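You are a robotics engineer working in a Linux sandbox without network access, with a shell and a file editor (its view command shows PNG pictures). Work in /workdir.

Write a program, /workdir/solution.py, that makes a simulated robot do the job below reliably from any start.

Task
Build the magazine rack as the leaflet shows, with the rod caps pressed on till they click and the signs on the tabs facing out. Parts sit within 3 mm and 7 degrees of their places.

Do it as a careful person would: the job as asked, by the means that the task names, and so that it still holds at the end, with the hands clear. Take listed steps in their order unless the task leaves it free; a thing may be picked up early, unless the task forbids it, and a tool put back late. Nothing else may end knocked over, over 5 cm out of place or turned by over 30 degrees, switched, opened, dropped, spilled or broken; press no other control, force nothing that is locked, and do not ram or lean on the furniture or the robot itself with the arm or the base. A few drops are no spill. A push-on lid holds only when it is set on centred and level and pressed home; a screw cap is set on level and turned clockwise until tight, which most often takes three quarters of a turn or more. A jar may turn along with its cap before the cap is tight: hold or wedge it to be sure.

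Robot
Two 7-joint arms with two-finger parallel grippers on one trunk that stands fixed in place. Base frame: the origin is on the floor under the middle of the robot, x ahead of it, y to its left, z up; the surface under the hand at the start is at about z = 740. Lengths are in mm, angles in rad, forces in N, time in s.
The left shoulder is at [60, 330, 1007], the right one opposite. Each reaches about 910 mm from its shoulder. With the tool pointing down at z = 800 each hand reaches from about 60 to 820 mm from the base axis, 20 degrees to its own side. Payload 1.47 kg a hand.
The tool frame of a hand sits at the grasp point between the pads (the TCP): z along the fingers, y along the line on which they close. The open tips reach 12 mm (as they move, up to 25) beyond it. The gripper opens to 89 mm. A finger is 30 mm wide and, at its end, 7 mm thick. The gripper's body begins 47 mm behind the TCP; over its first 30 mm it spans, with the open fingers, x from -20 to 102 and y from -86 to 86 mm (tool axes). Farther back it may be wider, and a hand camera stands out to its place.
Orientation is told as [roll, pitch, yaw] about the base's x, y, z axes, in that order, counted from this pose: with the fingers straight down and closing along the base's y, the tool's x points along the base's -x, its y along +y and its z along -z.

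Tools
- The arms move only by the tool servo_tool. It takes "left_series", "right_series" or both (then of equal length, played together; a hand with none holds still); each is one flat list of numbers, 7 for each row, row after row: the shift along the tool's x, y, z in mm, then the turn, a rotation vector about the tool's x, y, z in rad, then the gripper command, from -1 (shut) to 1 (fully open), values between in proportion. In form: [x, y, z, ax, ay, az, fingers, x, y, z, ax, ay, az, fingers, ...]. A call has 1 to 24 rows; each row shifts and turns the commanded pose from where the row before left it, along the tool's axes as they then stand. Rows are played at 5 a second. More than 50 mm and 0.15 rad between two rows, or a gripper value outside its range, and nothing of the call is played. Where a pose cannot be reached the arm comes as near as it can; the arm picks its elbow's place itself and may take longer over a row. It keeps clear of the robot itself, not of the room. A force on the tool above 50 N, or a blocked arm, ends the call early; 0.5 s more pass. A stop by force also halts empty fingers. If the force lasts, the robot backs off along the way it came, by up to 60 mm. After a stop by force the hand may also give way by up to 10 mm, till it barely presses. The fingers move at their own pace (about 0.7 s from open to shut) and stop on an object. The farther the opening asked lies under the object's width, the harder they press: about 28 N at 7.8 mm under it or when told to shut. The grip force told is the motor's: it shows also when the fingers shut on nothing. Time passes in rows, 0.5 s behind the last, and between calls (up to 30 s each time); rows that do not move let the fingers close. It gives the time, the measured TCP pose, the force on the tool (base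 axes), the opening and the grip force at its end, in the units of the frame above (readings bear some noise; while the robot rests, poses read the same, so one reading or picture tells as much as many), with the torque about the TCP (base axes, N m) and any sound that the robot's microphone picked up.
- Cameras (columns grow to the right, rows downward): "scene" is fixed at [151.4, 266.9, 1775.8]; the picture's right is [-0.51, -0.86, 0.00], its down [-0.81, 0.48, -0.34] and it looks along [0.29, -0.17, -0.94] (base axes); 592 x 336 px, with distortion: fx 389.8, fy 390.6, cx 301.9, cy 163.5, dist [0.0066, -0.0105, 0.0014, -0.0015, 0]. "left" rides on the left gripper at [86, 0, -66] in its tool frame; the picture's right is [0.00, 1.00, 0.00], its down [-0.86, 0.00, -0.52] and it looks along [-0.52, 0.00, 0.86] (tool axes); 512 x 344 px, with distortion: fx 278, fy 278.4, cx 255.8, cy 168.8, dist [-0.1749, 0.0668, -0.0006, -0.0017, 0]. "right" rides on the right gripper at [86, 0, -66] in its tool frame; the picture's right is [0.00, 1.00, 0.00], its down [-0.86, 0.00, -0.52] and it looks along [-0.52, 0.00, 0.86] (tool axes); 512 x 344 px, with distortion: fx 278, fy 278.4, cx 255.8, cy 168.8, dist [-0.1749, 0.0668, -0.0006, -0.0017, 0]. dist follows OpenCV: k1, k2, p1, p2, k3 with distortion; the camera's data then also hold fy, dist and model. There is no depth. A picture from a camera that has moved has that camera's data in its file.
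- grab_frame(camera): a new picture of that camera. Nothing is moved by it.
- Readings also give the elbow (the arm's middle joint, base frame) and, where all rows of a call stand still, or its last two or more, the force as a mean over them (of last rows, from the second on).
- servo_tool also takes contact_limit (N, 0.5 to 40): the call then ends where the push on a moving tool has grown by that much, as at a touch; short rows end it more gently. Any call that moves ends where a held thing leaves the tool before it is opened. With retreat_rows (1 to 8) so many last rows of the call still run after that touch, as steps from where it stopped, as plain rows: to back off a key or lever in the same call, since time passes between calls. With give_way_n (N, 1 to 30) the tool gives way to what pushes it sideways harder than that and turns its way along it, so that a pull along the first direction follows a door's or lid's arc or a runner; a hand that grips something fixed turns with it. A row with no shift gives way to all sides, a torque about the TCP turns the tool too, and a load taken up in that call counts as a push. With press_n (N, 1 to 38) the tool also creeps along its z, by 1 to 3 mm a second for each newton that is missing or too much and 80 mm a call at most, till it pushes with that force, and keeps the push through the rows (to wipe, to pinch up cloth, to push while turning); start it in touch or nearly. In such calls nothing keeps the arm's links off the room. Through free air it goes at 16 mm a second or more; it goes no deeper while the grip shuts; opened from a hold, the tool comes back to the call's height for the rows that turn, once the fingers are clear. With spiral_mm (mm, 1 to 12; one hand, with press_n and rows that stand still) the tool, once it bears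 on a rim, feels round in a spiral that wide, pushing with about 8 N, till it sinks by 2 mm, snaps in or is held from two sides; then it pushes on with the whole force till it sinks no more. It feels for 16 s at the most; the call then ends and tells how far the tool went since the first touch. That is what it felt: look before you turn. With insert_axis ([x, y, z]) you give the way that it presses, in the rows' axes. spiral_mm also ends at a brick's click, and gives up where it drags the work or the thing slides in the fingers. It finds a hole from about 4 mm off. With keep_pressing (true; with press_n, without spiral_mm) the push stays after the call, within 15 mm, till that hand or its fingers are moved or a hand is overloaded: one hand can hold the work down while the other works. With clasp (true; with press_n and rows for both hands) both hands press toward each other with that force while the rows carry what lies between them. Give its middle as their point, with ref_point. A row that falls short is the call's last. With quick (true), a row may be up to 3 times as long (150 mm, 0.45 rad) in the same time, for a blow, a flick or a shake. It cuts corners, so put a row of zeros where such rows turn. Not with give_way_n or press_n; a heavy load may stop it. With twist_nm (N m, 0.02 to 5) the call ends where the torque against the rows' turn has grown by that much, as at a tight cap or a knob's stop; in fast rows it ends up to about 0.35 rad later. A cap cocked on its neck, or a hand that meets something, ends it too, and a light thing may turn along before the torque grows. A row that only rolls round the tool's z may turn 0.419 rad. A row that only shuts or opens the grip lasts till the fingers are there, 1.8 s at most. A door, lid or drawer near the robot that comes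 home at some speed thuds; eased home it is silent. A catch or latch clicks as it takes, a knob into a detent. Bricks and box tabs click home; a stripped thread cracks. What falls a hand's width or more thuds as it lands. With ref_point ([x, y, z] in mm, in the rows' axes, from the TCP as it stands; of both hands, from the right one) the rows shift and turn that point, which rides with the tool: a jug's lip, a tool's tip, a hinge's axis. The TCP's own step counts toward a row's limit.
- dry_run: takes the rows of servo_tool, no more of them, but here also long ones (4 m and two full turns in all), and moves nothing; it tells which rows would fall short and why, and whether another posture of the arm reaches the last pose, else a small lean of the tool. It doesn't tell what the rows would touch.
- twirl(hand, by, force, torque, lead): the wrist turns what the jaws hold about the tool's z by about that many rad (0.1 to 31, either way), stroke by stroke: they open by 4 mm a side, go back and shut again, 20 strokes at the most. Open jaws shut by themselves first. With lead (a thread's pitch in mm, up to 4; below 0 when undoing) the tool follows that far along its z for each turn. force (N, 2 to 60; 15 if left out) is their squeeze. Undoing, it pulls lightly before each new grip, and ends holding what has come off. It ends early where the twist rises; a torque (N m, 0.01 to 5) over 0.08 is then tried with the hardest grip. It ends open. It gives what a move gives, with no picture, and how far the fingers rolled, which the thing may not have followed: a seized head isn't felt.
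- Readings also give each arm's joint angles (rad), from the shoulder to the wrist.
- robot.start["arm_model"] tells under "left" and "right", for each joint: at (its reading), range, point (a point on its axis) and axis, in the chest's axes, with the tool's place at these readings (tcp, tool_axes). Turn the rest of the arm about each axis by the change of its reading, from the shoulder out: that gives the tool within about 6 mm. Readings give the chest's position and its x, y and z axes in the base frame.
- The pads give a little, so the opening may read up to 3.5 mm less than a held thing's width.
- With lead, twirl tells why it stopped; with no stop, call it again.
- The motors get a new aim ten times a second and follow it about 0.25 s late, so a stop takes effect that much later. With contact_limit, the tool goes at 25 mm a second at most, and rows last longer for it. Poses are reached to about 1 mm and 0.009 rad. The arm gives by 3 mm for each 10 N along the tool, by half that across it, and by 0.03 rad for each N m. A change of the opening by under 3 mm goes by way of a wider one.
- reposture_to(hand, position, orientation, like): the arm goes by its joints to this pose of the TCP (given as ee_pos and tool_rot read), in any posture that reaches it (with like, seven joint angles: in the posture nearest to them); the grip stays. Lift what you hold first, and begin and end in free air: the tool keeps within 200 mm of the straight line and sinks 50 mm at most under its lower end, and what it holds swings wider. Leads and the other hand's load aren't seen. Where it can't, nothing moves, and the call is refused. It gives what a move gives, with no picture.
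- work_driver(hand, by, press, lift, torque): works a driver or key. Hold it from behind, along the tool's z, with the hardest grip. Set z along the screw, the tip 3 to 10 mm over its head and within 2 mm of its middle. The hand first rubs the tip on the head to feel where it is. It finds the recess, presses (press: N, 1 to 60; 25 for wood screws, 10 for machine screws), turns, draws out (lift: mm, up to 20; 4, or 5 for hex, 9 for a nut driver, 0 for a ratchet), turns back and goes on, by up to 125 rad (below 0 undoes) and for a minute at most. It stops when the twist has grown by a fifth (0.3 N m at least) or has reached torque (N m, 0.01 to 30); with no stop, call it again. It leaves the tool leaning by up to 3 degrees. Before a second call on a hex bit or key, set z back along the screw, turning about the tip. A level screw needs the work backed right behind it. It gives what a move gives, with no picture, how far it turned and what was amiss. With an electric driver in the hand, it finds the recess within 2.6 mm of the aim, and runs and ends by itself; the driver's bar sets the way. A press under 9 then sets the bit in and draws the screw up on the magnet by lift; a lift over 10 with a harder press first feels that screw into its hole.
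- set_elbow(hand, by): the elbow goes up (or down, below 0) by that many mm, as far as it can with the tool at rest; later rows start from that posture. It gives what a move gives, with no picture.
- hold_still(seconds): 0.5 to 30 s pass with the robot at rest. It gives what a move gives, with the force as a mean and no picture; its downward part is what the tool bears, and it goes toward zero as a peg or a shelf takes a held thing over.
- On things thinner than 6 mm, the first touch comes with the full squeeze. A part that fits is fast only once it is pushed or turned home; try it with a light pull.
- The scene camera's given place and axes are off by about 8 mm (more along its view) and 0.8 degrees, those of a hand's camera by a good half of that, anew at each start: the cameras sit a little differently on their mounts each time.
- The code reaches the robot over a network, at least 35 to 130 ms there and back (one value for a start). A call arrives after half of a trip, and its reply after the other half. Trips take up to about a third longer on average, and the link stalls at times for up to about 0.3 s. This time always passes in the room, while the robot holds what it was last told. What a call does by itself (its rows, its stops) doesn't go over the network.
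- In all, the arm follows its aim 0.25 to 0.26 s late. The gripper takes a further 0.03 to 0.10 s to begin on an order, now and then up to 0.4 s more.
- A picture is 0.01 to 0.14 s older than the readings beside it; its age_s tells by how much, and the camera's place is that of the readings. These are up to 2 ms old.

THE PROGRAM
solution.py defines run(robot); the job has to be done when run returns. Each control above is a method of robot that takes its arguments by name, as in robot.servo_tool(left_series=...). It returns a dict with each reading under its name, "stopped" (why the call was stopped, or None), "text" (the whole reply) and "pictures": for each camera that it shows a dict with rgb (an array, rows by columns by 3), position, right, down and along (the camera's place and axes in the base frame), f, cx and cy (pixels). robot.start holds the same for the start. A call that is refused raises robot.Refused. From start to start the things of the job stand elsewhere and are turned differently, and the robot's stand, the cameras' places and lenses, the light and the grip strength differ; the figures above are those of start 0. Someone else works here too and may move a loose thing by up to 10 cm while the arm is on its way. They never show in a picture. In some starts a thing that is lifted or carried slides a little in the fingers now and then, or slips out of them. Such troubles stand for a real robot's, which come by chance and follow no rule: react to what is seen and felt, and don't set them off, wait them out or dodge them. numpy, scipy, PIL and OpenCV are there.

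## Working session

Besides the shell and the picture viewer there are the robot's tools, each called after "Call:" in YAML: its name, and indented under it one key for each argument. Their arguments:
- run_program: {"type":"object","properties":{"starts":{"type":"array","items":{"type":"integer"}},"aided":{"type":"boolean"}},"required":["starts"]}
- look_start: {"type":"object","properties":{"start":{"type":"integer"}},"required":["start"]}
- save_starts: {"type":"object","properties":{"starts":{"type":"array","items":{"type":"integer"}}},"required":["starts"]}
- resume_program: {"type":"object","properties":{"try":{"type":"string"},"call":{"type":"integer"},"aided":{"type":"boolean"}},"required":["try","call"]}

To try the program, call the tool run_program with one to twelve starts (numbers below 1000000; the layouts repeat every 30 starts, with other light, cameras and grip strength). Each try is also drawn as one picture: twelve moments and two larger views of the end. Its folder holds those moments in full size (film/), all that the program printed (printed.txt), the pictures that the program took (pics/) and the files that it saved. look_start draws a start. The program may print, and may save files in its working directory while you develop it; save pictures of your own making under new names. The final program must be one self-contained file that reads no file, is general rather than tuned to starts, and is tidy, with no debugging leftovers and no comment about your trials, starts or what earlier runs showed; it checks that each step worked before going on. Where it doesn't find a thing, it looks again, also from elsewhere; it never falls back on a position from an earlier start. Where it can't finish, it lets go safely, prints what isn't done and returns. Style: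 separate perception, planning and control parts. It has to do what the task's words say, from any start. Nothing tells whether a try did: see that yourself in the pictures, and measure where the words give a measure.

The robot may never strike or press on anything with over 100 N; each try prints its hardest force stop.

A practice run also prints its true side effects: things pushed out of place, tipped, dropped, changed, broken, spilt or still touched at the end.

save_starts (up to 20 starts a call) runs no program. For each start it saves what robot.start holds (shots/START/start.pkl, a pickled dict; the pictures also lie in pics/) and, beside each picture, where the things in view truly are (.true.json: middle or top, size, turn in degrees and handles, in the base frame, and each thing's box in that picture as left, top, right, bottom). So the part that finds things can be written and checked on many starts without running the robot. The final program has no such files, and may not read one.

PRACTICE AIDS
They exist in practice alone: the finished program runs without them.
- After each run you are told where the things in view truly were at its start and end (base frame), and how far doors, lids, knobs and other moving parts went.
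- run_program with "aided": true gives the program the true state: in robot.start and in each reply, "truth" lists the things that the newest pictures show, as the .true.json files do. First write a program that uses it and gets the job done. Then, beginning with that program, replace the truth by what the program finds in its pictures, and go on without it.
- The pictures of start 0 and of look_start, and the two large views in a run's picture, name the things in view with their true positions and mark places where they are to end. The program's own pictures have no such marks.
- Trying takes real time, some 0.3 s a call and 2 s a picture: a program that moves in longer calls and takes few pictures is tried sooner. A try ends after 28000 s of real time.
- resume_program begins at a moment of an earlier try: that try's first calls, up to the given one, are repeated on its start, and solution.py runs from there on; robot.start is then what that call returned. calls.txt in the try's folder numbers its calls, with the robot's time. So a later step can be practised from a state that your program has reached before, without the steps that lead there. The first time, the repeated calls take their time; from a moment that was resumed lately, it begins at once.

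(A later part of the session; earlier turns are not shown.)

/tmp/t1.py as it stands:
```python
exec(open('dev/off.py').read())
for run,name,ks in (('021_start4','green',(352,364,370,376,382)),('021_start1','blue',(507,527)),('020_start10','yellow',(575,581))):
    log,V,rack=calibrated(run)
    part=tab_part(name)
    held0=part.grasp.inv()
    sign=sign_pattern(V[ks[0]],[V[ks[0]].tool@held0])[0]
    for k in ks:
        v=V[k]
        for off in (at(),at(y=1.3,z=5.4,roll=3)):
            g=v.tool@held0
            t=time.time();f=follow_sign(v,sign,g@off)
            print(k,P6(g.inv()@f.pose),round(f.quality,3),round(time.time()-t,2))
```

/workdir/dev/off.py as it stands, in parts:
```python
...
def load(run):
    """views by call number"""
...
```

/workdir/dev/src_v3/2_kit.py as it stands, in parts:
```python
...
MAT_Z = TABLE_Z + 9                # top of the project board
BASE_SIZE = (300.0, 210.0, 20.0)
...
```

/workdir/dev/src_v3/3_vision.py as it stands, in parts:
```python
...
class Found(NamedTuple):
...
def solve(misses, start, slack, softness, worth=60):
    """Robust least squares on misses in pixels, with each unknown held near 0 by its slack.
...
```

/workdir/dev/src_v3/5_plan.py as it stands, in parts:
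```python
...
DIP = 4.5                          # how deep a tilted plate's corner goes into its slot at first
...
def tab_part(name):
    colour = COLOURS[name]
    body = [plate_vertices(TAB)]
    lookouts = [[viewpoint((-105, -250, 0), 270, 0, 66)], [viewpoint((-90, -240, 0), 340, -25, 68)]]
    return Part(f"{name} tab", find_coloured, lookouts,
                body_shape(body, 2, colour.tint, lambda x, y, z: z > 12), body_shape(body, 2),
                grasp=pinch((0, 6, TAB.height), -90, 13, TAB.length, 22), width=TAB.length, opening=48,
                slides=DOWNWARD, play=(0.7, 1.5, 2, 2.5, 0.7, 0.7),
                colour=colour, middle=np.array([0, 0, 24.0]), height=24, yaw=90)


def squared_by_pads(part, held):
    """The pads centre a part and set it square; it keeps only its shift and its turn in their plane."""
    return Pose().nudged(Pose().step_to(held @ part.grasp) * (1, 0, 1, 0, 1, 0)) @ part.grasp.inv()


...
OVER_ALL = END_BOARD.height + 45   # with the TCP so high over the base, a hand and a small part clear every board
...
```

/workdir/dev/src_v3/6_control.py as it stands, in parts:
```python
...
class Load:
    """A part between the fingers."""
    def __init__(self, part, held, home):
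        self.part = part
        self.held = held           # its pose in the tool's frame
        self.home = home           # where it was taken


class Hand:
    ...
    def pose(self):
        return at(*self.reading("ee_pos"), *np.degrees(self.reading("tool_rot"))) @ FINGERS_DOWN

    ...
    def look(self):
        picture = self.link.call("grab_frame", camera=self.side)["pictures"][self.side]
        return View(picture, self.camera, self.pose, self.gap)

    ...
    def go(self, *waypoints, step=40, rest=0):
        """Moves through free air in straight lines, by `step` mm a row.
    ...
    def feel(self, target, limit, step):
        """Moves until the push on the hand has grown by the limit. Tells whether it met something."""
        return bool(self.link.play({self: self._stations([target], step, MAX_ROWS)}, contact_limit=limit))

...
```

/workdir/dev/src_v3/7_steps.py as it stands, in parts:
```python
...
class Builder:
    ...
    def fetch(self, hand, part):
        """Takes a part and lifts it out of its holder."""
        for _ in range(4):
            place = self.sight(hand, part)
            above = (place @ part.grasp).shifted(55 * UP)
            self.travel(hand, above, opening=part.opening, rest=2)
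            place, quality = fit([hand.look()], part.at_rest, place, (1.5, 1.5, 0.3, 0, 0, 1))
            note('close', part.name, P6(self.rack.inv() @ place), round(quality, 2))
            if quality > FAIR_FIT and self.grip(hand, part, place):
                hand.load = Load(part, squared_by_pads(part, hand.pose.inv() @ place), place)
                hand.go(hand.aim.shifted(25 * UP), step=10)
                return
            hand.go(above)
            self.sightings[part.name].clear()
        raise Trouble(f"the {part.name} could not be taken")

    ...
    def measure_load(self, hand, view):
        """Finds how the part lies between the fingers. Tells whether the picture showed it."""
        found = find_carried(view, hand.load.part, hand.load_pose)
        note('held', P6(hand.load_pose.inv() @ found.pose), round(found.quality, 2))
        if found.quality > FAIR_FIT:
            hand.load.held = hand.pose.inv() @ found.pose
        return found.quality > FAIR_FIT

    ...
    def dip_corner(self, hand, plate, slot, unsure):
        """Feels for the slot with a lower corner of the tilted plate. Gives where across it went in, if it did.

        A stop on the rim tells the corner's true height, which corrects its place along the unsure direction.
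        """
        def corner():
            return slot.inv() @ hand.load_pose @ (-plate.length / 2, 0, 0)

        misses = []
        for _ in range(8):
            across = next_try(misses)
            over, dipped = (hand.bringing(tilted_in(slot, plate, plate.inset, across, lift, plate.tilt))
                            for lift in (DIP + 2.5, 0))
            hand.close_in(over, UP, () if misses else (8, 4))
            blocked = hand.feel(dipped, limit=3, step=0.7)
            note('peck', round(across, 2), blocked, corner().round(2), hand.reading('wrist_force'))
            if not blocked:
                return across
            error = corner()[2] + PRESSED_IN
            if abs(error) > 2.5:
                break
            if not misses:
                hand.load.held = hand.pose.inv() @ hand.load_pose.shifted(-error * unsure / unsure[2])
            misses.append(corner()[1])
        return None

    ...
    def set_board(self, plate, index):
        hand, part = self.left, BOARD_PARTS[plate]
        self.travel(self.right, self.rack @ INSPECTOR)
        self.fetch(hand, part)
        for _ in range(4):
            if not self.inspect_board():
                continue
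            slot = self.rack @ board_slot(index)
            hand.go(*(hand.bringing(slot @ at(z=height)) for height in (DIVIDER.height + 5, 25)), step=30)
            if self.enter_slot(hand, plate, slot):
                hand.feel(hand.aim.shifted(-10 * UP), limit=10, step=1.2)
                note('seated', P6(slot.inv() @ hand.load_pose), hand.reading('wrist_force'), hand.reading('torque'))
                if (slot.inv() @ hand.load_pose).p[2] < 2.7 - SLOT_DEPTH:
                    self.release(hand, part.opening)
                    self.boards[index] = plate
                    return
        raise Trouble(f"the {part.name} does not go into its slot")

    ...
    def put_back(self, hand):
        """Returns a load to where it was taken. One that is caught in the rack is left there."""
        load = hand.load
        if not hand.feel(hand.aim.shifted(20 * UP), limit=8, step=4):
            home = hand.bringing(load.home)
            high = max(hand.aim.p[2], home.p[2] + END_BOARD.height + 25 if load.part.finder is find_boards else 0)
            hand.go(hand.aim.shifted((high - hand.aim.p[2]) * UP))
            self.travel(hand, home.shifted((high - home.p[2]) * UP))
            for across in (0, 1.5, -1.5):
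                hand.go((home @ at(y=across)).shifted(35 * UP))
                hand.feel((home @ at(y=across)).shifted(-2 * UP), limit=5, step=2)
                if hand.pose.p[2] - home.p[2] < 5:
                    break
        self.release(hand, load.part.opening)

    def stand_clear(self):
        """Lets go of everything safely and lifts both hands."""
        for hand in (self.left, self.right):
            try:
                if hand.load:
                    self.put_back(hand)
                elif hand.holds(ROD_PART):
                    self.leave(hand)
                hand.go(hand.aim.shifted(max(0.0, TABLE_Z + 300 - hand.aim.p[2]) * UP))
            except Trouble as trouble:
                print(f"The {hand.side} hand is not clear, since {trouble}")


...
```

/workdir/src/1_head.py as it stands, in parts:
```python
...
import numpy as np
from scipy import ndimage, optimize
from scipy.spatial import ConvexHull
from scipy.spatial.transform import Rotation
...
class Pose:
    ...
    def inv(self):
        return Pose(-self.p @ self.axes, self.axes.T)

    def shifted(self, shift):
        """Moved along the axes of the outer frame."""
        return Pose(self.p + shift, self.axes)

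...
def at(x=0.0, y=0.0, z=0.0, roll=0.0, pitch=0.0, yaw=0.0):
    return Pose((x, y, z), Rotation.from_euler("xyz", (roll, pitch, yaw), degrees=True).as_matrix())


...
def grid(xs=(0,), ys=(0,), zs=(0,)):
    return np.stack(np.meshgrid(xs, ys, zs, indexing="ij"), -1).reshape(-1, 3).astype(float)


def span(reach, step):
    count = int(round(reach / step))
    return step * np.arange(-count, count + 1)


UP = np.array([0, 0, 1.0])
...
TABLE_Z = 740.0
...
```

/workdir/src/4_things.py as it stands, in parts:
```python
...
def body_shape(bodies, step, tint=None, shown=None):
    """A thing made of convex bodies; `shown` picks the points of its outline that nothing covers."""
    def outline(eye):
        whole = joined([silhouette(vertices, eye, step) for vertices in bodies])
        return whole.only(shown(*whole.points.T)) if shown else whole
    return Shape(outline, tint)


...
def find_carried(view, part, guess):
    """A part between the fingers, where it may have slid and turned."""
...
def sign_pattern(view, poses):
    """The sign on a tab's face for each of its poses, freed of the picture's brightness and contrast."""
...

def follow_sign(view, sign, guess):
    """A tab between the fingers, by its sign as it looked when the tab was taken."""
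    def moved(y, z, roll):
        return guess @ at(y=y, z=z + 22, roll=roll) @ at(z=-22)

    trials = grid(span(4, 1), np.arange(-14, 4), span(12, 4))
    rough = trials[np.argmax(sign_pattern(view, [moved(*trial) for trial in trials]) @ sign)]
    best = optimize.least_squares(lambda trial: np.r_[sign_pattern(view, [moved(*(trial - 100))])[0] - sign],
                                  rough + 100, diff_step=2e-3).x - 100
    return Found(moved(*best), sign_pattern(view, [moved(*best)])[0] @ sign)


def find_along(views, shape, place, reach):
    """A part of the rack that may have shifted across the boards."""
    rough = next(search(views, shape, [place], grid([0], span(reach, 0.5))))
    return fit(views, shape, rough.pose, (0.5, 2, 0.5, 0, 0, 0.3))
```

```bash
cd /workdir && python3 - <<'E'
p='src/4_things.py'; s=open(p).read()
a=s.index('def follow_sign'); b=s.index('def find_along')
s=s[:a]+'''def follow_sign(view, sign, guess):
    """A tab between the fingers, by its sign as it looked when the tab was taken."""
    def moved(y, z, roll):
        return guess @ at(y=y, z=z + 22, roll=roll) @ at(z=-22)

    def patterns(trials):
        return sign_pattern(view, [moved(*trial) for trial in trials])

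    trials = grid(span(4, 1), np.arange(-14, 4), span(12, 4))
    best = trials[np.argmax(patterns(trials) @ sign)]
    for _ in range(12):
        slopes = (patterns(best + 0.25 * np.eye(3)) - patterns(best - 0.25 * np.eye(3))) / 0.5
        best = best + np.linalg.lstsq(slopes.T, sign - patterns([best])[0], rcond=None)[0]
    return Found(moved(*best), patterns([best])[0] @ sign)


'''+s[b:]
open(p,'w').write(s)
p='src/1_head.py'; s=open(p).read()
s=s.replace("from scipy import ndimage, optimize\n","from scipy import ndimage\n")
open(p,'w').write(s)
E
python3 /tmp/t1.py
```

```text
352 [ 0.  0.  0. -0.  0.  0.] 1.0 0.4
352 [ 0.  0.  0. -0.  0.  0.] 1.0 0.33
364 [-0.   -0.08 -0.09  0.06 -0.   -0.  ] 0.984 0.31
364 [-0.   -0.09 -0.11  0.12  0.   -0.  ] 0.984 0.3
370 [ 0.    0.14 -0.07  0.39 -0.   -0.  ] 0.978 0.3
370 [ 0.    0.15 -0.07  0.39 -0.   -0.  ] 0.978 0.3
376 [0.   0.26 0.03 0.25 0.   0.  ] 0.974 0.3
376 [0.   0.24 0.03 0.22 0.   0.  ] 0.974 0.38
382 [-0.    0.1  -0.26  0.76 -0.   -0.  ] 0.971 0.3
382 [-0.    0.08 -0.27  0.76  0.   -0.  ] 0.971 0.29
507 [ 0.  0.  0.  0.  0. -0.] 1.0 0.27
507 [ 0.    0.04  0.05 -0.08  0.   -0.  ] 1.0 0.27
527 [ 0.   -1.51 -1.73  2.88  0.    0.  ] 0.937 0.28
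527 [ 0.   -1.17 -1.38  2.37  0.    0.  ] 0.938 0.28
575 [ 0.  0.  0. -0.  0.  0.] 1.0 0.29
575 [ 0.  0.  0. -0.  0.  0.] 1.0 0.26
581 [ 0.    0.56  0.37 -0.14  0.   -0.  ] 0.986 0.28
581 [-0.    0.58  0.38 -0.11  0.   -0.  ] 0.986 0.3
```

```bash
cd /workdir && python3 - <<'E'
p='src/4_things.py'; s=open(p).read()
s=s.replace('''    for _ in range(12):
        slopes = (patterns(best + 0.25 * np.eye(3)) - patterns(best - 0.25 * np.eye(3))) / 0.5
        best = best + np.linalg.lstsq(slopes.T, sign - patterns([best])[0], rcond=None)[0]
''','''    reluctance = np.diag([1e-3, 2e-4, 1e-3])
    for _ in range(12):
        slopes = (patterns(best + 0.25 * np.eye(3)) - patterns(best - 0.25 * np.eye(3))) / 0.5
        best = best + np.linalg.solve(slopes @ slopes.T + reluctance,
                                      slopes @ (sign - patterns([best])[0]) - reluctance @ best)
''')
open(p,'w').write(s)

p='src/6_control.py'; s=open(p).read()
s=s.replace('''        self.home = home           # where it was taken
''','''        self.home = home           # where it was taken
        self.sign = None           # the pattern on it, if it is a tab
''')
open(p,'w').write(s)

p='src/7_steps.py'; s=open(p).read()
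s=s.replace('''                hand.load = Load(part, squared_by_pads(part, hand.pose.inv() @ place), place)
''','''                hand.load = Load(part, squared_by_pads(part, hand.pose.inv() @ place), place)
                if part.carried is None:
                    hand.load.sign = sign_pattern(hand.look(), [hand.load_pose])[0]
''')
s=s.replace('''        found = find_carried(view, hand.load.part, hand.load_pose)
''','''        load = hand.load
        if load.sign is None:
            found = find_carried(view, load.part, hand.load_pose)
        else:
            found = follow_sign(view, load.sign, hand.load_pose)
''').replace('''            hand.load.held = hand.pose.inv() @ found.pose
        return''','''            load.held = hand.pose.inv() @ found.pose
        return''')
s=s.replace('''            if not blocked:
                return across
            error''','''            if not blocked or corner()[2] < 1 - DIP:
                return across
            error''')
s=s.replace('''                hand.go(hand.aim.shifted(max(0.0, TABLE_Z + 300 - hand.aim.p[2]) * UP))''','''                hand.go(hand.aim.shifted(max(0.0, MAT_Z + BASE_SIZE[2] + OVER_ALL - hand.aim.p[2]) * UP))''')
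s=s.replace("hand.feel(hand.aim.shifted(-10 * UP), limit=10, step=1.2)","hand.feel(hand.aim.shifted(-12 * UP), limit=10, step=1.2)")
open(p,'w').write(s)

p='src/5_plan.py'; s=open(p).read()
s=s.replace('''                body_shape(body, 2, colour.tint, lambda x, y, z: z > 12), body_shape(body, 2),
''','''                body_shape(body, 2, colour.tint, lambda x, y, z: z > 12), None,
''')
open(p,'w').write(s)
E
python3 /tmp/t1.py | awk 'NR%2==1'; ./build.sh ""
```

```text
352 [ 0.  0.  0. -0.  0.  0.] 1.0 0.43
364 [ 0.   -0.08 -0.08  0.03  0.   -0.  ] 0.984 0.31
370 [ 0.    0.12 -0.06  0.31 -0.   -0.  ] 0.978 0.44
376 [0.   0.21 0.01 0.2  0.   0.  ] 0.974 0.33
382 [ 0.    0.09 -0.21  0.54 -0.   -0.  ] 0.971 0.3
507 [ 0.  0.  0.  0.  0. -0.] 1.0 0.28
527 [ 0.   -0.69 -0.69  0.95  0.    0.  ] 0.938 0.29
575 [ 0.  0.  0. -0.  0.  0.] 1.0 0.28
581 [ 0.    0.39  0.23  0.01  0.   -0.  ] 0.986 0.28
```

Call:
run_program:
  starts: [0,2,5,6,7,8,9,11,12,13,14,15]

```text
start 0: the program ran to its end; ended at 678 s after 459 calls; force stops 0; side effects: none; picture: runs/022_start0/film.png
truly, at the start (base frame, mm): end board middle [465.0, 467.0, 829.0], turned -90.0 degrees; divider middle [465.0, 515.0, 811.0], turned -90.0 degrees; divider middle [465.0, 419.0, 811.0], turned -90.0 degrees; divider middle [465.0, 323.0, 811.0], turned -90.0 degrees; end board middle [465.0, 371.0, 829.0], turned -90.0 degrees; tie rod middle [515.0, -105.0, 767.0], turned 0.0 degrees; tie rod middle [585.0, -105.0, 767.0], turned 0.0 degrees; season tab middle [355.0, -131.0, 769.0], turned -90.0 degrees; season tab middle [355.0, -5.0, 769.0], turned -90.0 degrees; season tab middle [355.0, -194.0, 769.0], turned -90.0 degrees; season tab middle [355.0, -68.0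, 769.0], turned -90.0 degrees; rod cap middle [440.0, -59.0, 760.0], turned -90.0 degrees; rod cap middle [440.0, -139.0, 760.0], turned -90.0 degrees; rack base middle [465.0, 160.0, 759.0], turned -90.0 degrees; rack project board middle [465.0, 160.0, 754.0], turned -90.0 degrees; rack leaflet middle [815.0, 245.0, 873.0], turned -100.0 degrees
truly, at the end (base frame, mm): end board middle [476.0, 244.0, 839.0], turned -90.0 degrees; divider middle [477.0, 118.0, 821.0], turned -90.0 degrees; divider middle [477.0, 202.0, 821.0], turned -90.0 degrees; divider middle [477.0, 160.0, 821.0], turned -90.0 degrees; end board middle [477.0, 76.0, 839.0], turned -90.0 degrees; tie rod middle [365.0, 158.0, 843.0], turned -180.0 degrees; tie rod middle [589.0, 158.0, 843.0], turned 0.0 degrees; season tab middle [331.0, 223.0, 779.0], turned -90.0 degrees; season tab middle [331.0, 181.0, 779.0], turned -90.0 degrees; season tab middle [331.0, 139.0, 779.0], turned -90.0 degrees; season tab middle [331.0, 97.0, 779.0], turned -90.0 degrees; rod cap middle [365.0, 261.0, 843.0], turned 180.0 degrees; rod cap middle [588.0, 261.0, 843.0], turned 1.0 degrees; rack base middle [465.0, 160.0, 759.0], turned -90.0 degrees; rack project board middle [465.0, 160.0, 754.0], turned -90.0 degrees; rack leaflet middle [815.0, 245.0, 873.0], turned -100.0 degrees
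The rack is built.

start 2: the program ran to its end; ended at 702 s after 455 calls; force stops 0; side effects: none; picture: runs/022_start2/film.png
truly, at the start (base frame, mm): end board middle [465.0, 417.0, 829.0], turned -90.0 degrees; divider middle [465.0, 465.0, 811.0], turned -90.0 degrees; divider middle [465.0, 369.0, 811.0], turned -90.0 degrees; divider middle [465.0, 273.0, 811.0], turned -90.0 degrees; end board middle [465.0, 321.0, 829.0], turned -90.0 degrees; tie rod middle [516.0, -155.0, 767.0], turned 0.0 degrees; tie rod middle [586.0, -155.0, 767.0], turned 0.0 degrees; season tab middle [355.0, -181.0, 769.0], turned -90.0 degrees; season tab middle [355.0, -55.0, 769.0], turned -90.0 degrees; season tab middle [355.0, -244.0, 769.0], turned -90.0 degrees; season tab middle [355.0, -118.0, 769.0], turned -90.0 degrees; rod cap middle [440.0, -109.0, 760.0], turned -90.0 degrees; rod cap middle [440.0, -189.0, 760.0], turned -90.0 degrees; rack base middle [465.0, 110.0, 759.0], turned -90.0 degrees; rack project board middle [465.0, 110.0, 754.0], turned -90.0 degrees; rack leaflet middle [792.0, 68.0, 873.0], turned -87.0 degrees
truly, at the end (base frame, mm): end board middle [477.0, 194.0, 839.0], turned -90.0 degrees; divider middle [477.0, 68.0, 821.0], turned -90.0 degrees; divider middle [477.0, 152.0, 821.0], turned -90.0 degrees; divider middle [477.0, 110.0, 821.0], turned -90.0 degrees; end board middle [477.0, 26.0, 839.0], turned -90.0 degrees; tie rod middle [589.0, 106.0, 843.0], turned 0.0 degrees; tie rod middle [365.0, 108.0, 843.0], turned 0.0 degrees; season tab middle [331.0, 173.0, 779.0], turned -90.0 degrees; season tab middle [331.0, 131.0, 779.0], turned -90.0 degrees; season tab middle [331.0, 89.0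, 779.0], turned -90.0 degrees; season tab middle [331.0, 47.0, 779.0], turned -90.0 degrees; rod cap middle [365.0, 211.0, 843.0], turned 1.0 degrees; rod cap middle [589.0, 209.0, 843.0], turned 180.0 degrees; rack base middle [465.0, 110.0, 759.0], turned -90.0 degrees; rack project board middle [465.0, 110.0, 754.0], turned -90.0 degrees
The rack is built.

start 5: the program ran to its end; ended at 700 s after 453 calls; force stops 0; side effects: none; picture: runs/022_start5/film.png
truly, at the start (base frame, mm): end board middle [465.0, 367.0, 829.0], turned -90.0 degrees; divider middle [465.0, 415.0, 811.0], turned -90.0 degrees; divider middle [465.0, 319.0, 811.0], turned -90.0 degrees; divider middle [465.0, 223.0, 811.0], turned -90.0 degrees; end board middle [465.0, 271.0, 829.0], turned -90.0 degrees; tie rod middle [516.0, -205.0, 767.0], turned 0.0 degrees; tie rod middle [586.0, -205.0, 767.0], turned 0.0 degrees; season tab middle [355.0, -231.0, 769.0], turned -90.0 degrees; season tab middle [355.0, -105.0, 769.0], turned -90.0 degrees; season tab middle [355.0, -294.0, 769.0], turned -90.0 degrees; season tab middle [355.0, -168.0, 769.0], turned -90.0 degrees; rod cap middle [440.0, -159.0, 760.0], turned -90.0 degrees; rod cap middle [440.0, -239.0, 760.0], turned -90.0 degrees; rack base middle [465.0, 60.0, 759.0], turned -90.0 degrees; rack project board middle [465.0, 60.0, 754.0], turned -90.0 degrees
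truly, at the end (base frame, mm): end board middle [477.0, -24.0, 839.0], turned -90.0 degrees; divider middle [477.0, 18.0, 821.0], turned -90.0 degrees; divider middle [476.0, 102.0, 821.0], turned -90.0 degrees; divider middle [476.0, 60.0, 821.0], turned -90.0 degrees; end board middle [476.0, 144.0, 839.0], turned -90.0 degrees; tie rod middle [589.0, 57.0, 843.0], turned 0.0 degrees; tie rod middle [365.0, 58.0, 843.0], turned 0.0 degrees; season tab middle [331.0, 123.0, 779.0], turned -89.0 degrees; season tab middle [331.0, 81.0, 779.0], turned -90.0 degrees; season tab middle [331.0, 39.0, 779.0], turned -90.0 degrees; season tab middle [331.0, -3.0, 779.0], turned -90.0 degrees; rod cap middle [364.0, 161.0, 843.0], turned 1.0 degrees; rod cap middle [589.0, 160.0, 843.0], turned 180.0 degrees; rack base middle [465.0, 60.0, 759.0], turned -90.0 degrees; rack project board middle [465.0, 60.0, 754.0], turned -90.0 degrees
The rack is built.

start 6: the program ran to its end; ended at 351 s after 226 calls; force stops 0; side effects: none; picture: runs/022_start6/film.png
truly, at the start (base frame, mm): end board middle [415.0, 467.0, 829.0], turned -90.0 degrees; divider middle [415.0, 515.0, 811.0], turned -90.0 degrees; divider middle [415.0, 419.0, 811.0], turned -90.0 degrees; divider middle [415.0, 323.0, 811.0], turned -90.0 degrees; end board middle [415.0, 371.0, 829.0], turned -90.0 degrees; tie rod middle [466.0, -105.0, 767.0], turned 0.0 degrees; tie rod middle [536.0, -105.0, 767.0], turned 0.0 degrees; season tab middle [305.0, -131.0, 769.0], turned -90.0 degrees; season tab middle [305.0, -5.0, 769.0], turned -90.0 degrees; season tab middle [305.0, -194.0, 769.0], turned -90.0 degrees; season tab middle [305.0, -68.0, 769.0], turned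 -90.0 degrees; rod cap middle [390.0, -59.0, 760.0], turned -90.0 degrees; rod cap middle [390.0, -139.0, 760.0], turned -90.0 degrees; rack base middle [415.0, 160.0, 759.0], turned -90.0 degrees; rack project board middle [415.0, 160.0, 754.0], turned -90.0 degrees; rack leaflet middle [757.0, 113.0, 873.0], turned -101.0 degrees
truly, at the end (base frame, mm): end board middle [427.0, 246.0, 839.0], turned -91.0 degrees; divider middle [426.0, 162.0, 821.0], turned -91.0 degrees; divider middle [426.0, 200.0, 822.0], turned -90.0 degrees; divider middle [426.0, 116.0, 822.0], turned -90.0 degrees; end board middle [426.0, 72.0, 839.0], turned -90.0 degrees; tie rod middle [465.0, -105.0, 767.0], turned 0.0 degrees; tie rod middle [535.0, -100.0, 767.0], turned -180.0 degrees; season tab middle [305.0, -131.0, 769.0], turned -90.0 degrees; season tab middle [305.0, -5.0, 769.0], turned -90.0 degrees; season tab middle [305.0, -194.0, 769.0], turned -90.0 degrees; season tab middle [305.0, -68.0, 769.0], turned -90.0 degrees; rod cap middle [390.0, -59.0, 760.0], turned -90.0 degrees; rod cap middle [390.0, -139.0, 760.0], turned -90.0 degrees; rack leaflet middle [757.0, 113.0, 873.0], turned -101.0 degrees; rack base middle [414.0, 162.0, 759.0], turned -90.0 degrees; rack project board middle [415.0, 160.0, 754.0], turned -90.0 degrees
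Stopped at: near rod, since the rod does not go through the boards.
Not done: near rod, far rod, near cap, far cap, setting the boards straight, green tab, pink tab, yellow tab, blue tab

start 7: the program ran to its end; ended at 675 s after 434 calls; force stops 0; side effects: none; picture: runs/022_start7/film.png
truly, at the start (base frame, mm): end board middle [415.0, 367.0, 829.0], turned -90.0 degrees; divider middle [415.0, 415.0, 811.0], turned -90.0 degrees; divider middle [415.0, 319.0, 811.0], turned -90.0 degrees; divider middle [415.0, 223.0, 811.0], turned -90.0 degrees; end board middle [415.0, 271.0, 829.0], turned -90.0 degrees; tie rod middle [466.0, -205.0, 767.0], turned 0.0 degrees; tie rod middle [536.0, -205.0, 767.0], turned 0.0 degrees; season tab middle [305.0, -231.0, 769.0], turned -90.0 degrees; season tab middle [305.0, -105.0, 769.0], turned -90.0 degrees; season tab middle [305.0, -294.0, 769.0], turned -90.0 degrees; season tab middle [305.0, -168.0, 769.0], turned -90.0 degrees; rod cap middle [390.0, -159.0, 760.0], turned -90.0 degrees; rod cap middle [390.0, -239.0, 760.0], turned -90.0 degrees; rack base middle [415.0, 60.0, 759.0], turned -90.0 degrees; rack project board middle [415.0, 60.0, 754.0], turned -90.0 degrees; rack leaflet middle [744.0, 147.0, 873.0], turned -90.0 degrees
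truly, at the end (base frame, mm): end board middle [427.0, -24.0, 839.0], turned -90.0 degrees; divider middle [427.0, 18.0, 821.0], turned -90.0 degrees; divider middle [427.0, 60.0, 821.0], turned -90.0 degrees; divider middle [427.0, 102.0, 821.0], turned -90.0 degrees; end board middle [426.0, 144.0, 839.0], turned -90.0 degrees; tie rod middle [539.0, 57.0, 843.0], turned 0.0 degrees; tie rod middle [315.0, 58.0, 843.0], turned 0.0 degrees; season tab middle [281.0, 123.0, 779.0], turned -90.0 degrees; season tab middle [281.0, 81.0, 779.0], turned -90.0 degrees; season tab middle [281.0, 39.0, 779.0], turned -90.0 degrees; season tab middle [275.0, -86.0, 751.0], turned 8.0 degrees; rack base middle [415.0, 60.0, 759.0], turned -90.0 degrees; rack project board middle [415.0, 60.0, 754.0], turned -90.0 degrees
Looking again, since the blue tab has left the fingers
Stopped at: blue tab, since no blue tab is to be seen.
Not done: blue tab

start 8: the program ran to its end; ended at 681 s after 470 calls; force stops 0; side effects: none; picture: runs/022_start8/film.png
truly, at the start (base frame, mm): end board middle [465.0, 367.0, 829.0], turned -90.0 degrees; divider middle [465.0, 415.0, 811.0], turned -90.0 degrees; divider middle [465.0, 319.0, 811.0], turned -90.0 degrees; divider middle [465.0, 223.0, 811.0], turned -90.0 degrees; end board middle [465.0, 271.0, 829.0], turned -90.0 degrees; tie rod middle [516.0, -205.0, 767.0], turned 0.0 degrees; tie rod middle [586.0, -205.0, 767.0], turned 0.0 degrees; season tab middle [355.0, -231.0, 769.0], turned -90.0 degrees; season tab middle [355.0, -105.0, 769.0], turned -90.0 degrees; season tab middle [355.0, -294.0, 769.0], turned -90.0 degrees; season tab middle [355.0, -168.0, 769.0], turned -90.0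 degrees; rod cap middle [440.0, -159.0, 760.0], turned -90.0 degrees; rod cap middle [440.0, -239.0, 760.0], turned -90.0 degrees; rack base middle [465.0, 60.0, 759.0], turned -90.0 degrees; rack project board middle [465.0, 60.0, 754.0], turned -90.0 degrees
truly, at the end (base frame, mm): end board middle [477.0, 144.0, 839.0], turned -90.0 degrees; divider middle [477.0, 18.0, 821.0], turned -90.0 degrees; divider middle [476.0, 102.0, 821.0], turned -90.0 degrees; divider middle [477.0, 60.0, 821.0], turned -90.0 degrees; end board middle [477.0, -24.0, 839.0], turned -90.0 degrees; tie rod middle [588.0, 57.0, 843.0], turned -180.0 degrees; tie rod middle [364.0, 57.0, 843.0], turned 0.0 degrees; season tab middle [331.0, 123.0, 779.0], turned -90.0 degrees; season tab middle [331.0, 81.0, 779.0], turned -90.0 degrees; season tab middle [331.0, 39.0, 779.0], turned -90.0 degrees; season tab middle [331.0, -3.0, 779.0], turned -90.0 degrees; rod cap middle [588.0, 160.0, 843.0], turned -180.0 degrees; rod cap middle [364.0, 160.0, 843.0], turned 0.0 degrees; rack base middle [465.0, 60.0, 759.0], turned -90.0 degrees; rack project board middle [465.0, 60.0, 754.0], turned -90.0 degrees
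The rack is built.

start 9: the program ran to its end; ended at 649 s after 433 calls; force stops 0; side effects: none; picture: runs/022_start9/film.png
truly, at the start (base frame, mm): end board middle [465.0, 367.0, 829.0], turned -90.0 degrees; divider middle [465.0, 415.0, 811.0], turned -90.0 degrees; divider middle [465.0, 319.0, 811.0], turned -90.0 degrees; divider middle [465.0, 223.0, 811.0], turned -90.0 degrees; end board middle [465.0, 271.0, 829.0], turned -90.0 degrees; tie rod middle [516.0, -205.0, 767.0], turned 0.0 degrees; tie rod middle [586.0, -205.0, 767.0], turned 0.0 degrees; season tab middle [355.0, -231.0, 769.0], turned -90.0 degrees; season tab middle [355.0, -105.0, 769.0], turned -90.0 degrees; season tab middle [355.0, -294.0, 769.0], turned -90.0 degrees; season tab middle [355.0, -168.0, 769.0], turned -90.0 degrees; rod cap middle [440.0, -159.0, 760.0], turned -90.0 degrees; rod cap middle [440.0, -239.0, 760.0], turned -90.0 degrees; rack base middle [465.0, 60.0, 759.0], turned -90.0 degrees; rack project board middle [465.0, 60.0, 754.0], turned -90.0 degrees
truly, at the end (base frame, mm): end board middle [477.0, -24.0, 839.0], turned -90.0 degrees; divider middle [476.0, 60.0, 821.0], turned -90.0 degrees; divider middle [476.0, 102.0, 821.0], turned -90.0 degrees; divider middle [476.0, 18.0, 821.0], turned -90.0 degrees; end board middle [476.0, 144.0, 839.0], turned -90.0 degrees; tie rod middle [588.0, 57.0, 843.0], turned 0.0 degrees; tie rod middle [365.0, 58.0, 843.0], turned 0.0 degrees; season tab middle [331.0, 123.0, 779.0], turned -90.0 degrees; season tab middle [331.0, 81.0, 779.0], turned -90.0 degrees; season tab middle [331.0, 39.0, 779.0], turned -90.0 degrees; season tab middle [330.0, -3.0, 779.0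], turned -90.0 degrees; rod cap middle [588.0, 160.0, 843.0], turned 1.0 degrees; rack base middle [465.0, 60.0, 759.0], turned -90.0 degrees; rack project board middle [465.0, 60.0, 754.0], turned -90.0 degrees
The rack is built.

start 11: the program ran to its end; ended at 698 s after 476 calls; force stops 0; side effects: none; picture: runs/022_start11/film.png
truly, at the start (base frame, mm): end board middle [465.0, 467.0, 829.0], turned -90.0 degrees; divider middle [465.0, 515.0, 811.0], turned -90.0 degrees; divider middle [465.0, 419.0, 811.0], turned -90.0 degrees; divider middle [465.0, 323.0, 811.0], turned -90.0 degrees; end board middle [465.0, 371.0, 829.0], turned -90.0 degrees; tie rod middle [516.0, -105.0, 767.0], turned 0.0 degrees; tie rod middle [586.0, -105.0, 767.0], turned 0.0 degrees; season tab middle [355.0, -131.0, 769.0], turned -90.0 degrees; season tab middle [355.0, -5.0, 769.0], turned -90.0 degrees; season tab middle [355.0, -194.0, 769.0], turned -90.0 degrees; season tab middle [355.0, -68.0, 769.0], turned -90.0 degrees; rod cap middle [440.0, -59.0, 760.0], turned -90.0 degrees; rod cap middle [440.0, -139.0, 760.0], turned -90.0 degrees; rack base middle [465.0, 160.0, 759.0], turned -90.0 degrees; rack project board middle [465.0, 160.0, 754.0], turned -90.0 degrees
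truly, at the end (base frame, mm): end board middle [477.0, 76.0, 839.0], turned -90.0 degrees; divider middle [477.0, 160.0, 821.0], turned -90.0 degrees; divider middle [477.0, 202.0, 821.0], turned -90.0 degrees; divider middle [477.0, 118.0, 821.0], turned -90.0 degrees; end board middle [477.0, 244.0, 839.0], turned -90.0 degrees; tie rod middle [589.0, 157.0, 843.0], turned -180.0 degrees; tie rod middle [365.0, 158.0, 843.0], turned 0.0 degrees; season tab middle [331.0, 223.0, 779.0], turned -90.0 degrees; season tab middle [331.0, 181.0, 779.0], turned -90.0 degrees; season tab middle [331.0, 139.0, 779.0], turned -90.0 degrees; season tab middle [331.0, 97.0, 779.0], turned -90.0 degrees; rod cap middle [365.0, 261.0, 843.0], turned 180.0 degrees; rack base middle [465.0, 160.0, 759.0], turned -90.0 degrees; rack project board middle [465.0, 160.0, 754.0], turned -90.0 degrees
The rack is built.

start 12: the program ran to its end; ended at 698 s after 467 calls; force stops 0; side effects: none; picture: runs/022_start12/film.png
truly, at the start (base frame, mm): end board middle [465.0, 317.0, 829.0], turned -90.0 degrees; divider middle [465.0, 365.0, 811.0], turned -90.0 degrees; divider middle [465.0, 269.0, 811.0], turned -90.0 degrees; divider middle [465.0, 173.0, 811.0], turned -90.0 degrees; end board middle [465.0, 221.0, 829.0], turned -90.0 degrees; tie rod middle [516.0, -255.0, 767.0], turned 0.0 degrees; tie rod middle [586.0, -255.0, 767.0], turned 0.0 degrees; season tab middle [355.0, -281.0, 769.0], turned -90.0 degrees; season tab middle [355.0, -155.0, 769.0], turned -90.0 degrees; season tab middle [355.0, -344.0, 769.0], turned -90.0 degrees; season tab middle [355.0, -218.0, 769.0], turned -90.0 degrees; rod cap middle [440.0, -209.0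, 760.0], turned -90.0 degrees; rod cap middle [440.0, -289.0, 760.0], turned -90.0 degrees; rack base middle [465.0, 10.0, 759.0], turned -90.0 degrees; rack project board middle [465.0, 10.0, 754.0], turned -90.0 degrees; rack leaflet middle [820.0, -14.0, 873.0], turned -97.0 degrees
truly, at the end (base frame, mm): end board middle [476.0, -74.0, 839.0], turned -90.0 degrees; divider middle [477.0, -32.0, 821.0], turned -90.0 degrees; divider middle [477.0, 10.0, 821.0], turned -90.0 degrees; divider middle [476.0, 52.0, 821.0], turned -90.0 degrees; end board middle [477.0, 94.0, 839.0], turned -90.0 degrees; tie rod middle [588.0, 8.0, 843.0], turned 0.0 degrees; tie rod middle [364.0, 7.0, 843.0], turned 0.0 degrees; season tab middle [331.0, 73.0, 779.0], turned -90.0 degrees; season tab middle [331.0, 31.0, 779.0], turned -90.0 degrees; season tab middle [331.0, -11.0, 779.0], turned -90.0 degrees; season tab middle [331.0, -53.0, 779.0], turned -90.0 degrees; rod cap middle [364.0, 110.0, 843.0], turned 0.0 degrees; rod cap middle [588.0, 111.0, 843.0], turned 179.0 degrees; rack base middle [465.0, 10.0, 759.0], turned -90.0 degrees; rack project board middle [465.0, 10.0, 754.0], turned -90.0 degrees
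The rack is built.

start 13: the program ran to its end; ended at 813 s after 551 calls; force stops 0; side effects: none; picture: runs/022_start13/film.png
truly, at the start (base frame, mm): end board middle [415.0, 467.0, 829.0], turned -90.0 degrees; divider middle [415.0, 515.0, 811.0], turned -90.0 degrees; divider middle [415.0, 419.0, 811.0], turned -90.0 degrees; divider middle [415.0, 323.0, 811.0], turned -90.0 degrees; end board middle [415.0, 371.0, 829.0], turned -90.0 degrees; tie rod middle [466.0, -105.0, 767.0], turned 0.0 degrees; tie rod middle [536.0, -105.0, 767.0], turned 0.0 degrees; season tab middle [305.0, -131.0, 769.0], turned -90.0 degrees; season tab middle [305.0, -5.0, 769.0], turned -90.0 degrees; season tab middle [305.0, -194.0, 769.0], turned -90.0 degrees; season tab middle [305.0, -68.0, 769.0], turned -90.0 degrees; rod cap middle [390.0, -59.0, 760.0], turned -90.0 degrees; rod cap middle [390.0, -139.0, 760.0], turned -90.0 degrees; rack base middle [415.0, 160.0, 759.0], turned -90.0 degrees; rack project board middle [415.0, 160.0, 754.0], turned -90.0 degrees; rack leaflet middle [732.0, 131.0, 873.0], turned -94.0 degrees
truly, at the end (base frame, mm): end board middle [426.0, 244.0, 839.0], turned -90.0 degrees; divider middle [427.0, 118.0, 821.0], turned -90.0 degrees; divider middle [426.0, 202.0, 821.0], turned -90.0 degrees; divider middle [426.0, 160.0, 821.0], turned -90.0 degrees; end board middle [427.0, 76.0, 839.0], turned -90.0 degrees; tie rod middle [539.0, 158.0, 843.0], turned 0.0 degrees; tie rod middle [315.0, 157.0, 843.0], turned 0.0 degrees; season tab middle [281.0, 223.0, 779.0], turned -90.0 degrees; season tab middle [281.0, 182.0, 779.0], turned -90.0 degrees; season tab middle [281.0, 139.0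, 779.0], turned -90.0 degrees; season tab middle [281.0, 97.0, 779.0], turned -91.0 degrees; rod cap middle [314.0, 260.0, 843.0], turned 179.0 degrees; rack base middle [415.0, 160.0, 759.0], turned -90.0 degrees; rack project board middle [415.0, 160.0, 754.0], turned -90.0 degrees
The rack is built.

start 14: the program ran to its end; ended at 663 s after 439 calls; force stops 0; side effects: none; picture: runs/022_start14/film.png
truly, at the start (base frame, mm): end board middle [415.0, 417.0, 829.0], turned -90.0 degrees; divider middle [415.0, 465.0, 811.0], turned -90.0 degrees; divider middle [415.0, 369.0, 811.0], turned -90.0 degrees; divider middle [415.0, 273.0, 811.0], turned -90.0 degrees; end board middle [415.0, 321.0, 829.0], turned -90.0 degrees; tie rod middle [466.0, -155.0, 767.0], turned 0.0 degrees; tie rod middle [536.0, -155.0, 767.0], turned 0.0 degrees; season tab middle [305.0, -181.0, 769.0], turned -90.0 degrees; season tab middle [305.0, -55.0, 769.0], turned -90.0 degrees; season tab middle [305.0, -244.0, 769.0], turned -90.0 degrees; season tab middle [305.0, -118.0, 769.0], turned -90.0 degrees; rod cap middle [390.0, -109.0, 760.0], turned -90.0 degrees; rod cap middle [390.0, -189.0, 760.0], turned -90.0 degrees; rack base middle [415.0, 110.0, 759.0], turned -90.0 degrees; rack project board middle [415.0, 110.0, 754.0], turned -90.0 degrees; rack leaflet middle [778.0, 128.0, 873.0], turned -108.0 degrees
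truly, at the end (base frame, mm): end board middle [426.0, 194.0, 839.0], turned -90.0 degrees; divider middle [427.0, 68.0, 821.0], turned -90.0 degrees; divider middle [426.0, 152.0, 821.0], turned -90.0 degrees; divider middle [426.0, 110.0, 821.0], turned -90.0 degrees; end board middle [427.0, 26.0, 839.0], turned -90.0 degrees; tie rod middle [315.0, 106.0, 843.0], turned 0.0 degrees; tie rod middle [539.0, 107.0, 843.0], turned 0.0 degrees; season tab middle [281.0, 173.0, 779.0], turned -90.0 degrees; season tab middle [281.0, 131.0, 779.0], turned -90.0 degrees; season tab middle [281.0, 89.0, 779.0], turned -90.0 degrees; season tab middle [281.0, 47.0, 779.0], turned -90.0 degrees; rack base middle [415.0, 110.0, 759.0], turned -90.0 degrees; rack project board middle [415.0, 110.0, 754.0], turned -90.0 degrees
The rack is built.

start 15: the program ran to its end; ended at 635 s after 426 calls; force stops 0; side effects: none; picture: runs/022_start15/film.png
truly, at the start (base frame, mm): end board middle [465.0, 367.0, 829.0], turned -90.0 degrees; divider middle [465.0, 415.0, 811.0], turned -90.0 degrees; divider middle [465.0, 319.0, 811.0], turned -90.0 degrees; divider middle [465.0, 223.0, 811.0], turned -90.0 degrees; end board middle [465.0, 271.0, 829.0], turned -90.0 degrees; tie rod middle [516.0, -205.0, 767.0], turned 0.0 degrees; tie rod middle [586.0, -205.0, 767.0], turned 0.0 degrees; season tab middle [355.0, -231.0, 769.0], turned -90.0 degrees; season tab middle [355.0, -105.0, 769.0], turned -90.0 degrees; season tab middle [355.0, -294.0, 769.0], turned -90.0 degrees; season tab middle [355.0, -168.0, 769.0], turned -90.0 degrees; rod cap middle [440.0, -159.0, 760.0], turned -90.0 degrees; rod cap middle [440.0, -239.0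, 760.0], turned -90.0 degrees; rack base middle [465.0, 60.0, 759.0], turned -90.0 degrees; rack project board middle [465.0, 60.0, 754.0], turned -90.0 degrees; rack leaflet middle [820.0, 152.0, 873.0], turned -106.0 degrees
truly, at the end (base frame, mm): end board middle [477.0, -24.0, 839.0], turned -90.0 degrees; divider middle [477.0, 18.0, 821.0], turned -90.0 degrees; divider middle [476.0, 102.0, 821.0], turned -90.0 degrees; divider middle [477.0, 60.0, 821.0], turned -90.0 degrees; end board middle [476.0, 144.0, 839.0], turned -90.0 degrees; tie rod middle [589.0, 57.0, 843.0], turned 0.0 degrees; tie rod middle [365.0, 58.0, 843.0], turned 0.0 degrees; season tab middle [331.0, 123.0, 779.0], turned -90.0 degrees; season tab middle [331.0, 81.0, 779.0], turned -90.0 degrees; season tab middle [331.0, 39.0, 779.0], turned -90.0 degrees; season tab middle [331.0, -3.0, 779.0], turned -90.0 degrees; rack base middle [465.0, 60.0, 759.0], turned -90.0 degrees; rack project board middle [465.0, 60.0, 754.0], turned -90.0 degrees
The rack is built.
```

```bash
cd /workdir; awk '/===== near rod/{f=1} f' runs/022_start6/notes.txt | cut -c1-170; sed -n '/^19[0-9] /,$p' runs/022_start6/trace.txt | cut -c1-200 | head -30; grep -h -B2 "held thing left" runs/022_start7/trace.txt | cut -c1-260
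```

```text
[171] ===== near rod
[174] base [-0.16 -0.15 -0.02] 0.77
[176] cand [ 465.23 -190.33  767.13    0.06   -0.01    0.12] 0.91
[176] cand [ 535.22 -190.22  767.01    0.1    -0.01    0.13] 0.92
[176] cand [ 261.11 -259.2   766.68   -0.01   -0.01    0.04] 0.49
[178] close rod [ 119.59 -351.19   -1.69    0.08    0.     -0.1 ] 0.87
[182] grip 0 21.4 [ 1.9  -0.03  1.44  0.09  0.23 -0.14]
[185]    carried [-0.68 -0.78  0.1  -0.12 -0.   -0.24] 0.69 [-0.68 -0.8   0.11 -0.12  0.   -0.24] 0.69
[185] held [-0.68 -0.78  0.1  -0.12 -0.   -0.24] 0.69
[189] rod True [-1.27 -4.97 -0.47  0.02  0.01 -0.18] [0.8, 0.7, -0.3] [-0.01, 0.04, -0.03]
[191]    carried [ 0.07 -0.76  0.32  0.69 -0.    0.37] 0.71 [ 0.08 -0.84  0.33  0.68 -0.    0.37] 0.71
[191] held [ 0.07 -0.76  0.32  0.69 -0.    0.37] 0.71
[195] rod True [   0.86 -184.53   -0.21   -0.21    0.01   -0.61] [-0.4, 0.3, -0.6] [0.01, 0.0, 0.02]
[197]    carried [ 0.08 -0.73  0.31  0.78 -0.    0.2 ] 0.71 [ 0.09 -0.77  0.31  0.78 -0.    0.21] 0.71
[197] held [ 0.08 -0.73  0.31  0.78 -0.    0.2 ] 0.71
[201] rod True [ -0.74 -25.26   0.25   0.06   0.12   0.27] [-2.0, 0.0, 0.7] [0.05, 0.02, 0.13]
[203]    carried [-0.16 -0.5   0.48 -0.32  0.    0.71] 0.74 [-0.16 -0.51  0.48 -0.32  0.    0.7 ] 0.74
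[203] held [-0.16 -0.5   0.48 -0.32  0.    0.71] 0.74
[207] rod True [ -0.93 -26.47  -0.41   0.14   0.01   0.12] [-1.2, -0.2, 1.0] [0.01, 0.02, 0.03]
[209]    carried [-0.1  -0.58 -0.37  0.59  0.   -0.25] 0.73 [-0.1  -0.58 -0.37  0.59  0.   -0.25] 0.73
[209] held [-0.1  -0.58 -0.37  0.59  0.   -0.25] 0.73
[213] rod True [  0.33 -54.53  -0.1   -0.07   0.18  -0.  ] [-2.8, -0.3, 1.7] [0.02, 0.02, 0.16]
[214] Stopped at: near rod, since the rod does not go through the boards.
190 servo  t283.3 r n22 [317.6, -157.4, 854.8] [  0.  -24.9  90.2] F[-0.3, -0.9, -0.4] T[-0.02, -0.01, 0.01] g21.4 e1272
191 grab_ {'camera': 'right'}
192 servo  t284.5 r n1 [316.6, -156.5, 854.4] [  0.  -24.1  90.3] F[0.2, -0.4, -0.4] T[0.0, 0.0, 0.01] g21.4 e1272
193 servo  t285.2 r n1 [315.8, -152.8, 855.6] [  0.  -24.1  90.3] F[-1.2, 0.4, -0.3] T[0.01, 0.01, -0.03] g21.4 e1272
194 servo  t286.0 r n1 [316.6, -148.0, 856.5] [  0.  -24.1  89.8] F[0.2, 0.5, -0.9] T[-0.02, -0.02, -0.01] g21.4 e1272
195 servo {'contact_limit': 6} t287.5 r n24 [316.5, -136.3, 855.7] [  0.  -24.   89.4] F[-0.4, 0.3, -0.6] T[0.01, 0.0, 0.02] g21.4 e1272 stopped in row 3 (right hand): the force on the tool changed by
196 servo  t289.1 r n5 [315.6, -154.5, 855.0] [  0.3 -24.3  89.7] F[0.2, -0.8, -0.8] T[0.04, 0.01, 0.02] g21.4 e1272
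197 grab_ {'camera': 'right'}
198 servo  t290.1 r n1 [316.1, -154.3, 856.1] [  0.  -23.4  89.8] F[-0.6, -0.5, 0.5] T[-0.01, -0.02, -0.02] g21.4 e1271
199 servo  t290.9 r n1 [314.2, -149.9, 855.1] [  0.  -23.4  89.9] F[0.1, 0.3, 0.2] T[0.0, -0.04, 0.0] g21.4 e1271
200 servo  t291.6 r n1 [315.2, -146.2, 854.9] [  0.  -23.4  89.8] F[-0.3, 0.0, 0.4] T[0.0, 0.01, 0.0] g21.4 e1272
201 servo {'contact_limit': 6} t299.3 r n24 [314.8, 23.8, 856.1] [  0.1 -23.5  90. ] F[-2.0, 0.0, 0.7] T[0.05, 0.02, 0.13] g21.4 e1297 stopped in row 23 (right hand): the force on the tool changed by 
202 servo  t303.9 r n20 [316.9, -157.4, 856.7] [  0.  -23.4  89.8] F[0.4, 0.0, -0.5] T[0.0, -0.01, 0.01] g21.4 e1272
203 grab_ {'camera': 'right'}
204 servo  t305.0 r n1 [317.3, -155.7, 856.6] [  0. -24.  89.] F[0.4, -0.6, -0.4] T[0.02, 0.06, 0.03] g21.4 e1269
205 servo  t305.8 r n1 [316.9, -150.5, 856.0] [ -0.1 -23.8  89.2] F[-0.1, -0.7, 0.2] T[-0.01, -0.05, 0.01] g21.4 e1269
206 servo  t306.5 r n1 [316.3, -146.2, 855.3] [  0.  -23.8  89.1] F[-0.6, 0.0, -0.6] T[-0.04, -0.02, -0.02] g21.4 e1273
207 servo {'contact_limit': 6} t314.1 r n24 [314.4, 23.0, 854.8] [  0.  -23.9  89.2] F[-1.2, -0.2, 1.0] T[0.01, 0.02, 0.03] g21.4 e1293 stopped in row 22 (right hand): the force on the tool changed by
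208 servo  t318.8 r n20 [314.4, -156.5, 852.9] [  0.  -23.8  89.1] F[0.2, 0.5, -0.1] T[-0.02, -0.02, 0.01] g21.4 e1274
209 grab_ {'camera': 'right'}
210 servo  t319.8 r n1 [315.0, -155.5, 853.8] [  0.  -23.1  89.1] F[0.8, 0.3, 0.6] T[-0.03, 0.0, 0.01] g21.4 e1273
211 servo  t320.6 r n1 [316.9, -149.7, 855.9] [  0.  -23.1  89.6] F[-0.2, 2.0, -0.6] T[0.02, -0.01, 0.0] g21.4 e1274
212 servo  t321.4 r n1 [316.4, -144.6, 856.0] [  0.  -23.1  89.5] F[-0.3, 0.4, -0.1] T[-0.01, -0.02, 0.01] g21.4 e1274
213 servo {'contact_limit': 6} t327.9 r n24 [315.9, -4.3, 855.8] [  0.2 -23.1  89.3] F[-2.8, -0.3, 1.7] T[0.02, 0.02, 0.16] g21.4 e1293 stopped in row 19 (right hand): the force on the tool changed by
214 servo  t332.1 r n18 [315.1, -155.7, 856.2] [  0.1 -23.1  89.1] F[-0.5, 0.4, 0.6] T[-0.02, -0.01, -0.02] g21.4 e1272
215 servo  t333.3 l n2 [414.4, 390.9, 1058.5] [   0.     0.  -179.9] F[-0.2, 0.3, 0.4] T[0.03, 0.03, 0.01] g40.2 e1295
216 servo  t334.7 l n4 [416.8, 391.4, 1107.9] [   0.     0.1 -179.9] F[0.9, 0.1, -0.7] T[-0.01, 0.03, 0.01] g40.2 e1297
217 servo  t335.5 l n1 [416.6, 391.5, 1107.9] [   0.     0.1 -179.9] F[-0.2, -0.1, 0.1] T[0.02, 0.02, 0.0] g40.2 e1297
218 servo {'contact_limit': 8} t337.0 r n5 [315.4, -155.0, 874.6] [  0.1 -23.1  89.1] F[0.7, -0.5, -0.7] T[0.03, 0.04, 0.04] g21.4 e1268
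219 servo  t337.8 r n1 [315.5, -155.0, 874.4] [  0.1 -23.1  89.1] F[0.2, -0.1, 0.9] T[0.0, -0.03, -0.02] g21.4 e1268
423 grab_ {'camera': 'left'}
424 servo  t660.8 l n3 [299.1, -167.2, 816.1] [ -0.3 -12.6  -0.2] F[-0.4, 0.4, -0.6] T[0.02, 0.02, 0.03] g32.2 e1250
425 servo  t664.6 l n19 [277.2, -3.0, 904.4] [  0.1 -12.9   0.1] F[0.1, 0.1, -0.6] T[-0.01, 0.02, 0.02] g0.0 e1305 heard: thud stopped in row 16 (left hand): the held thing left the tool; the commanded pose is now the measured one
```

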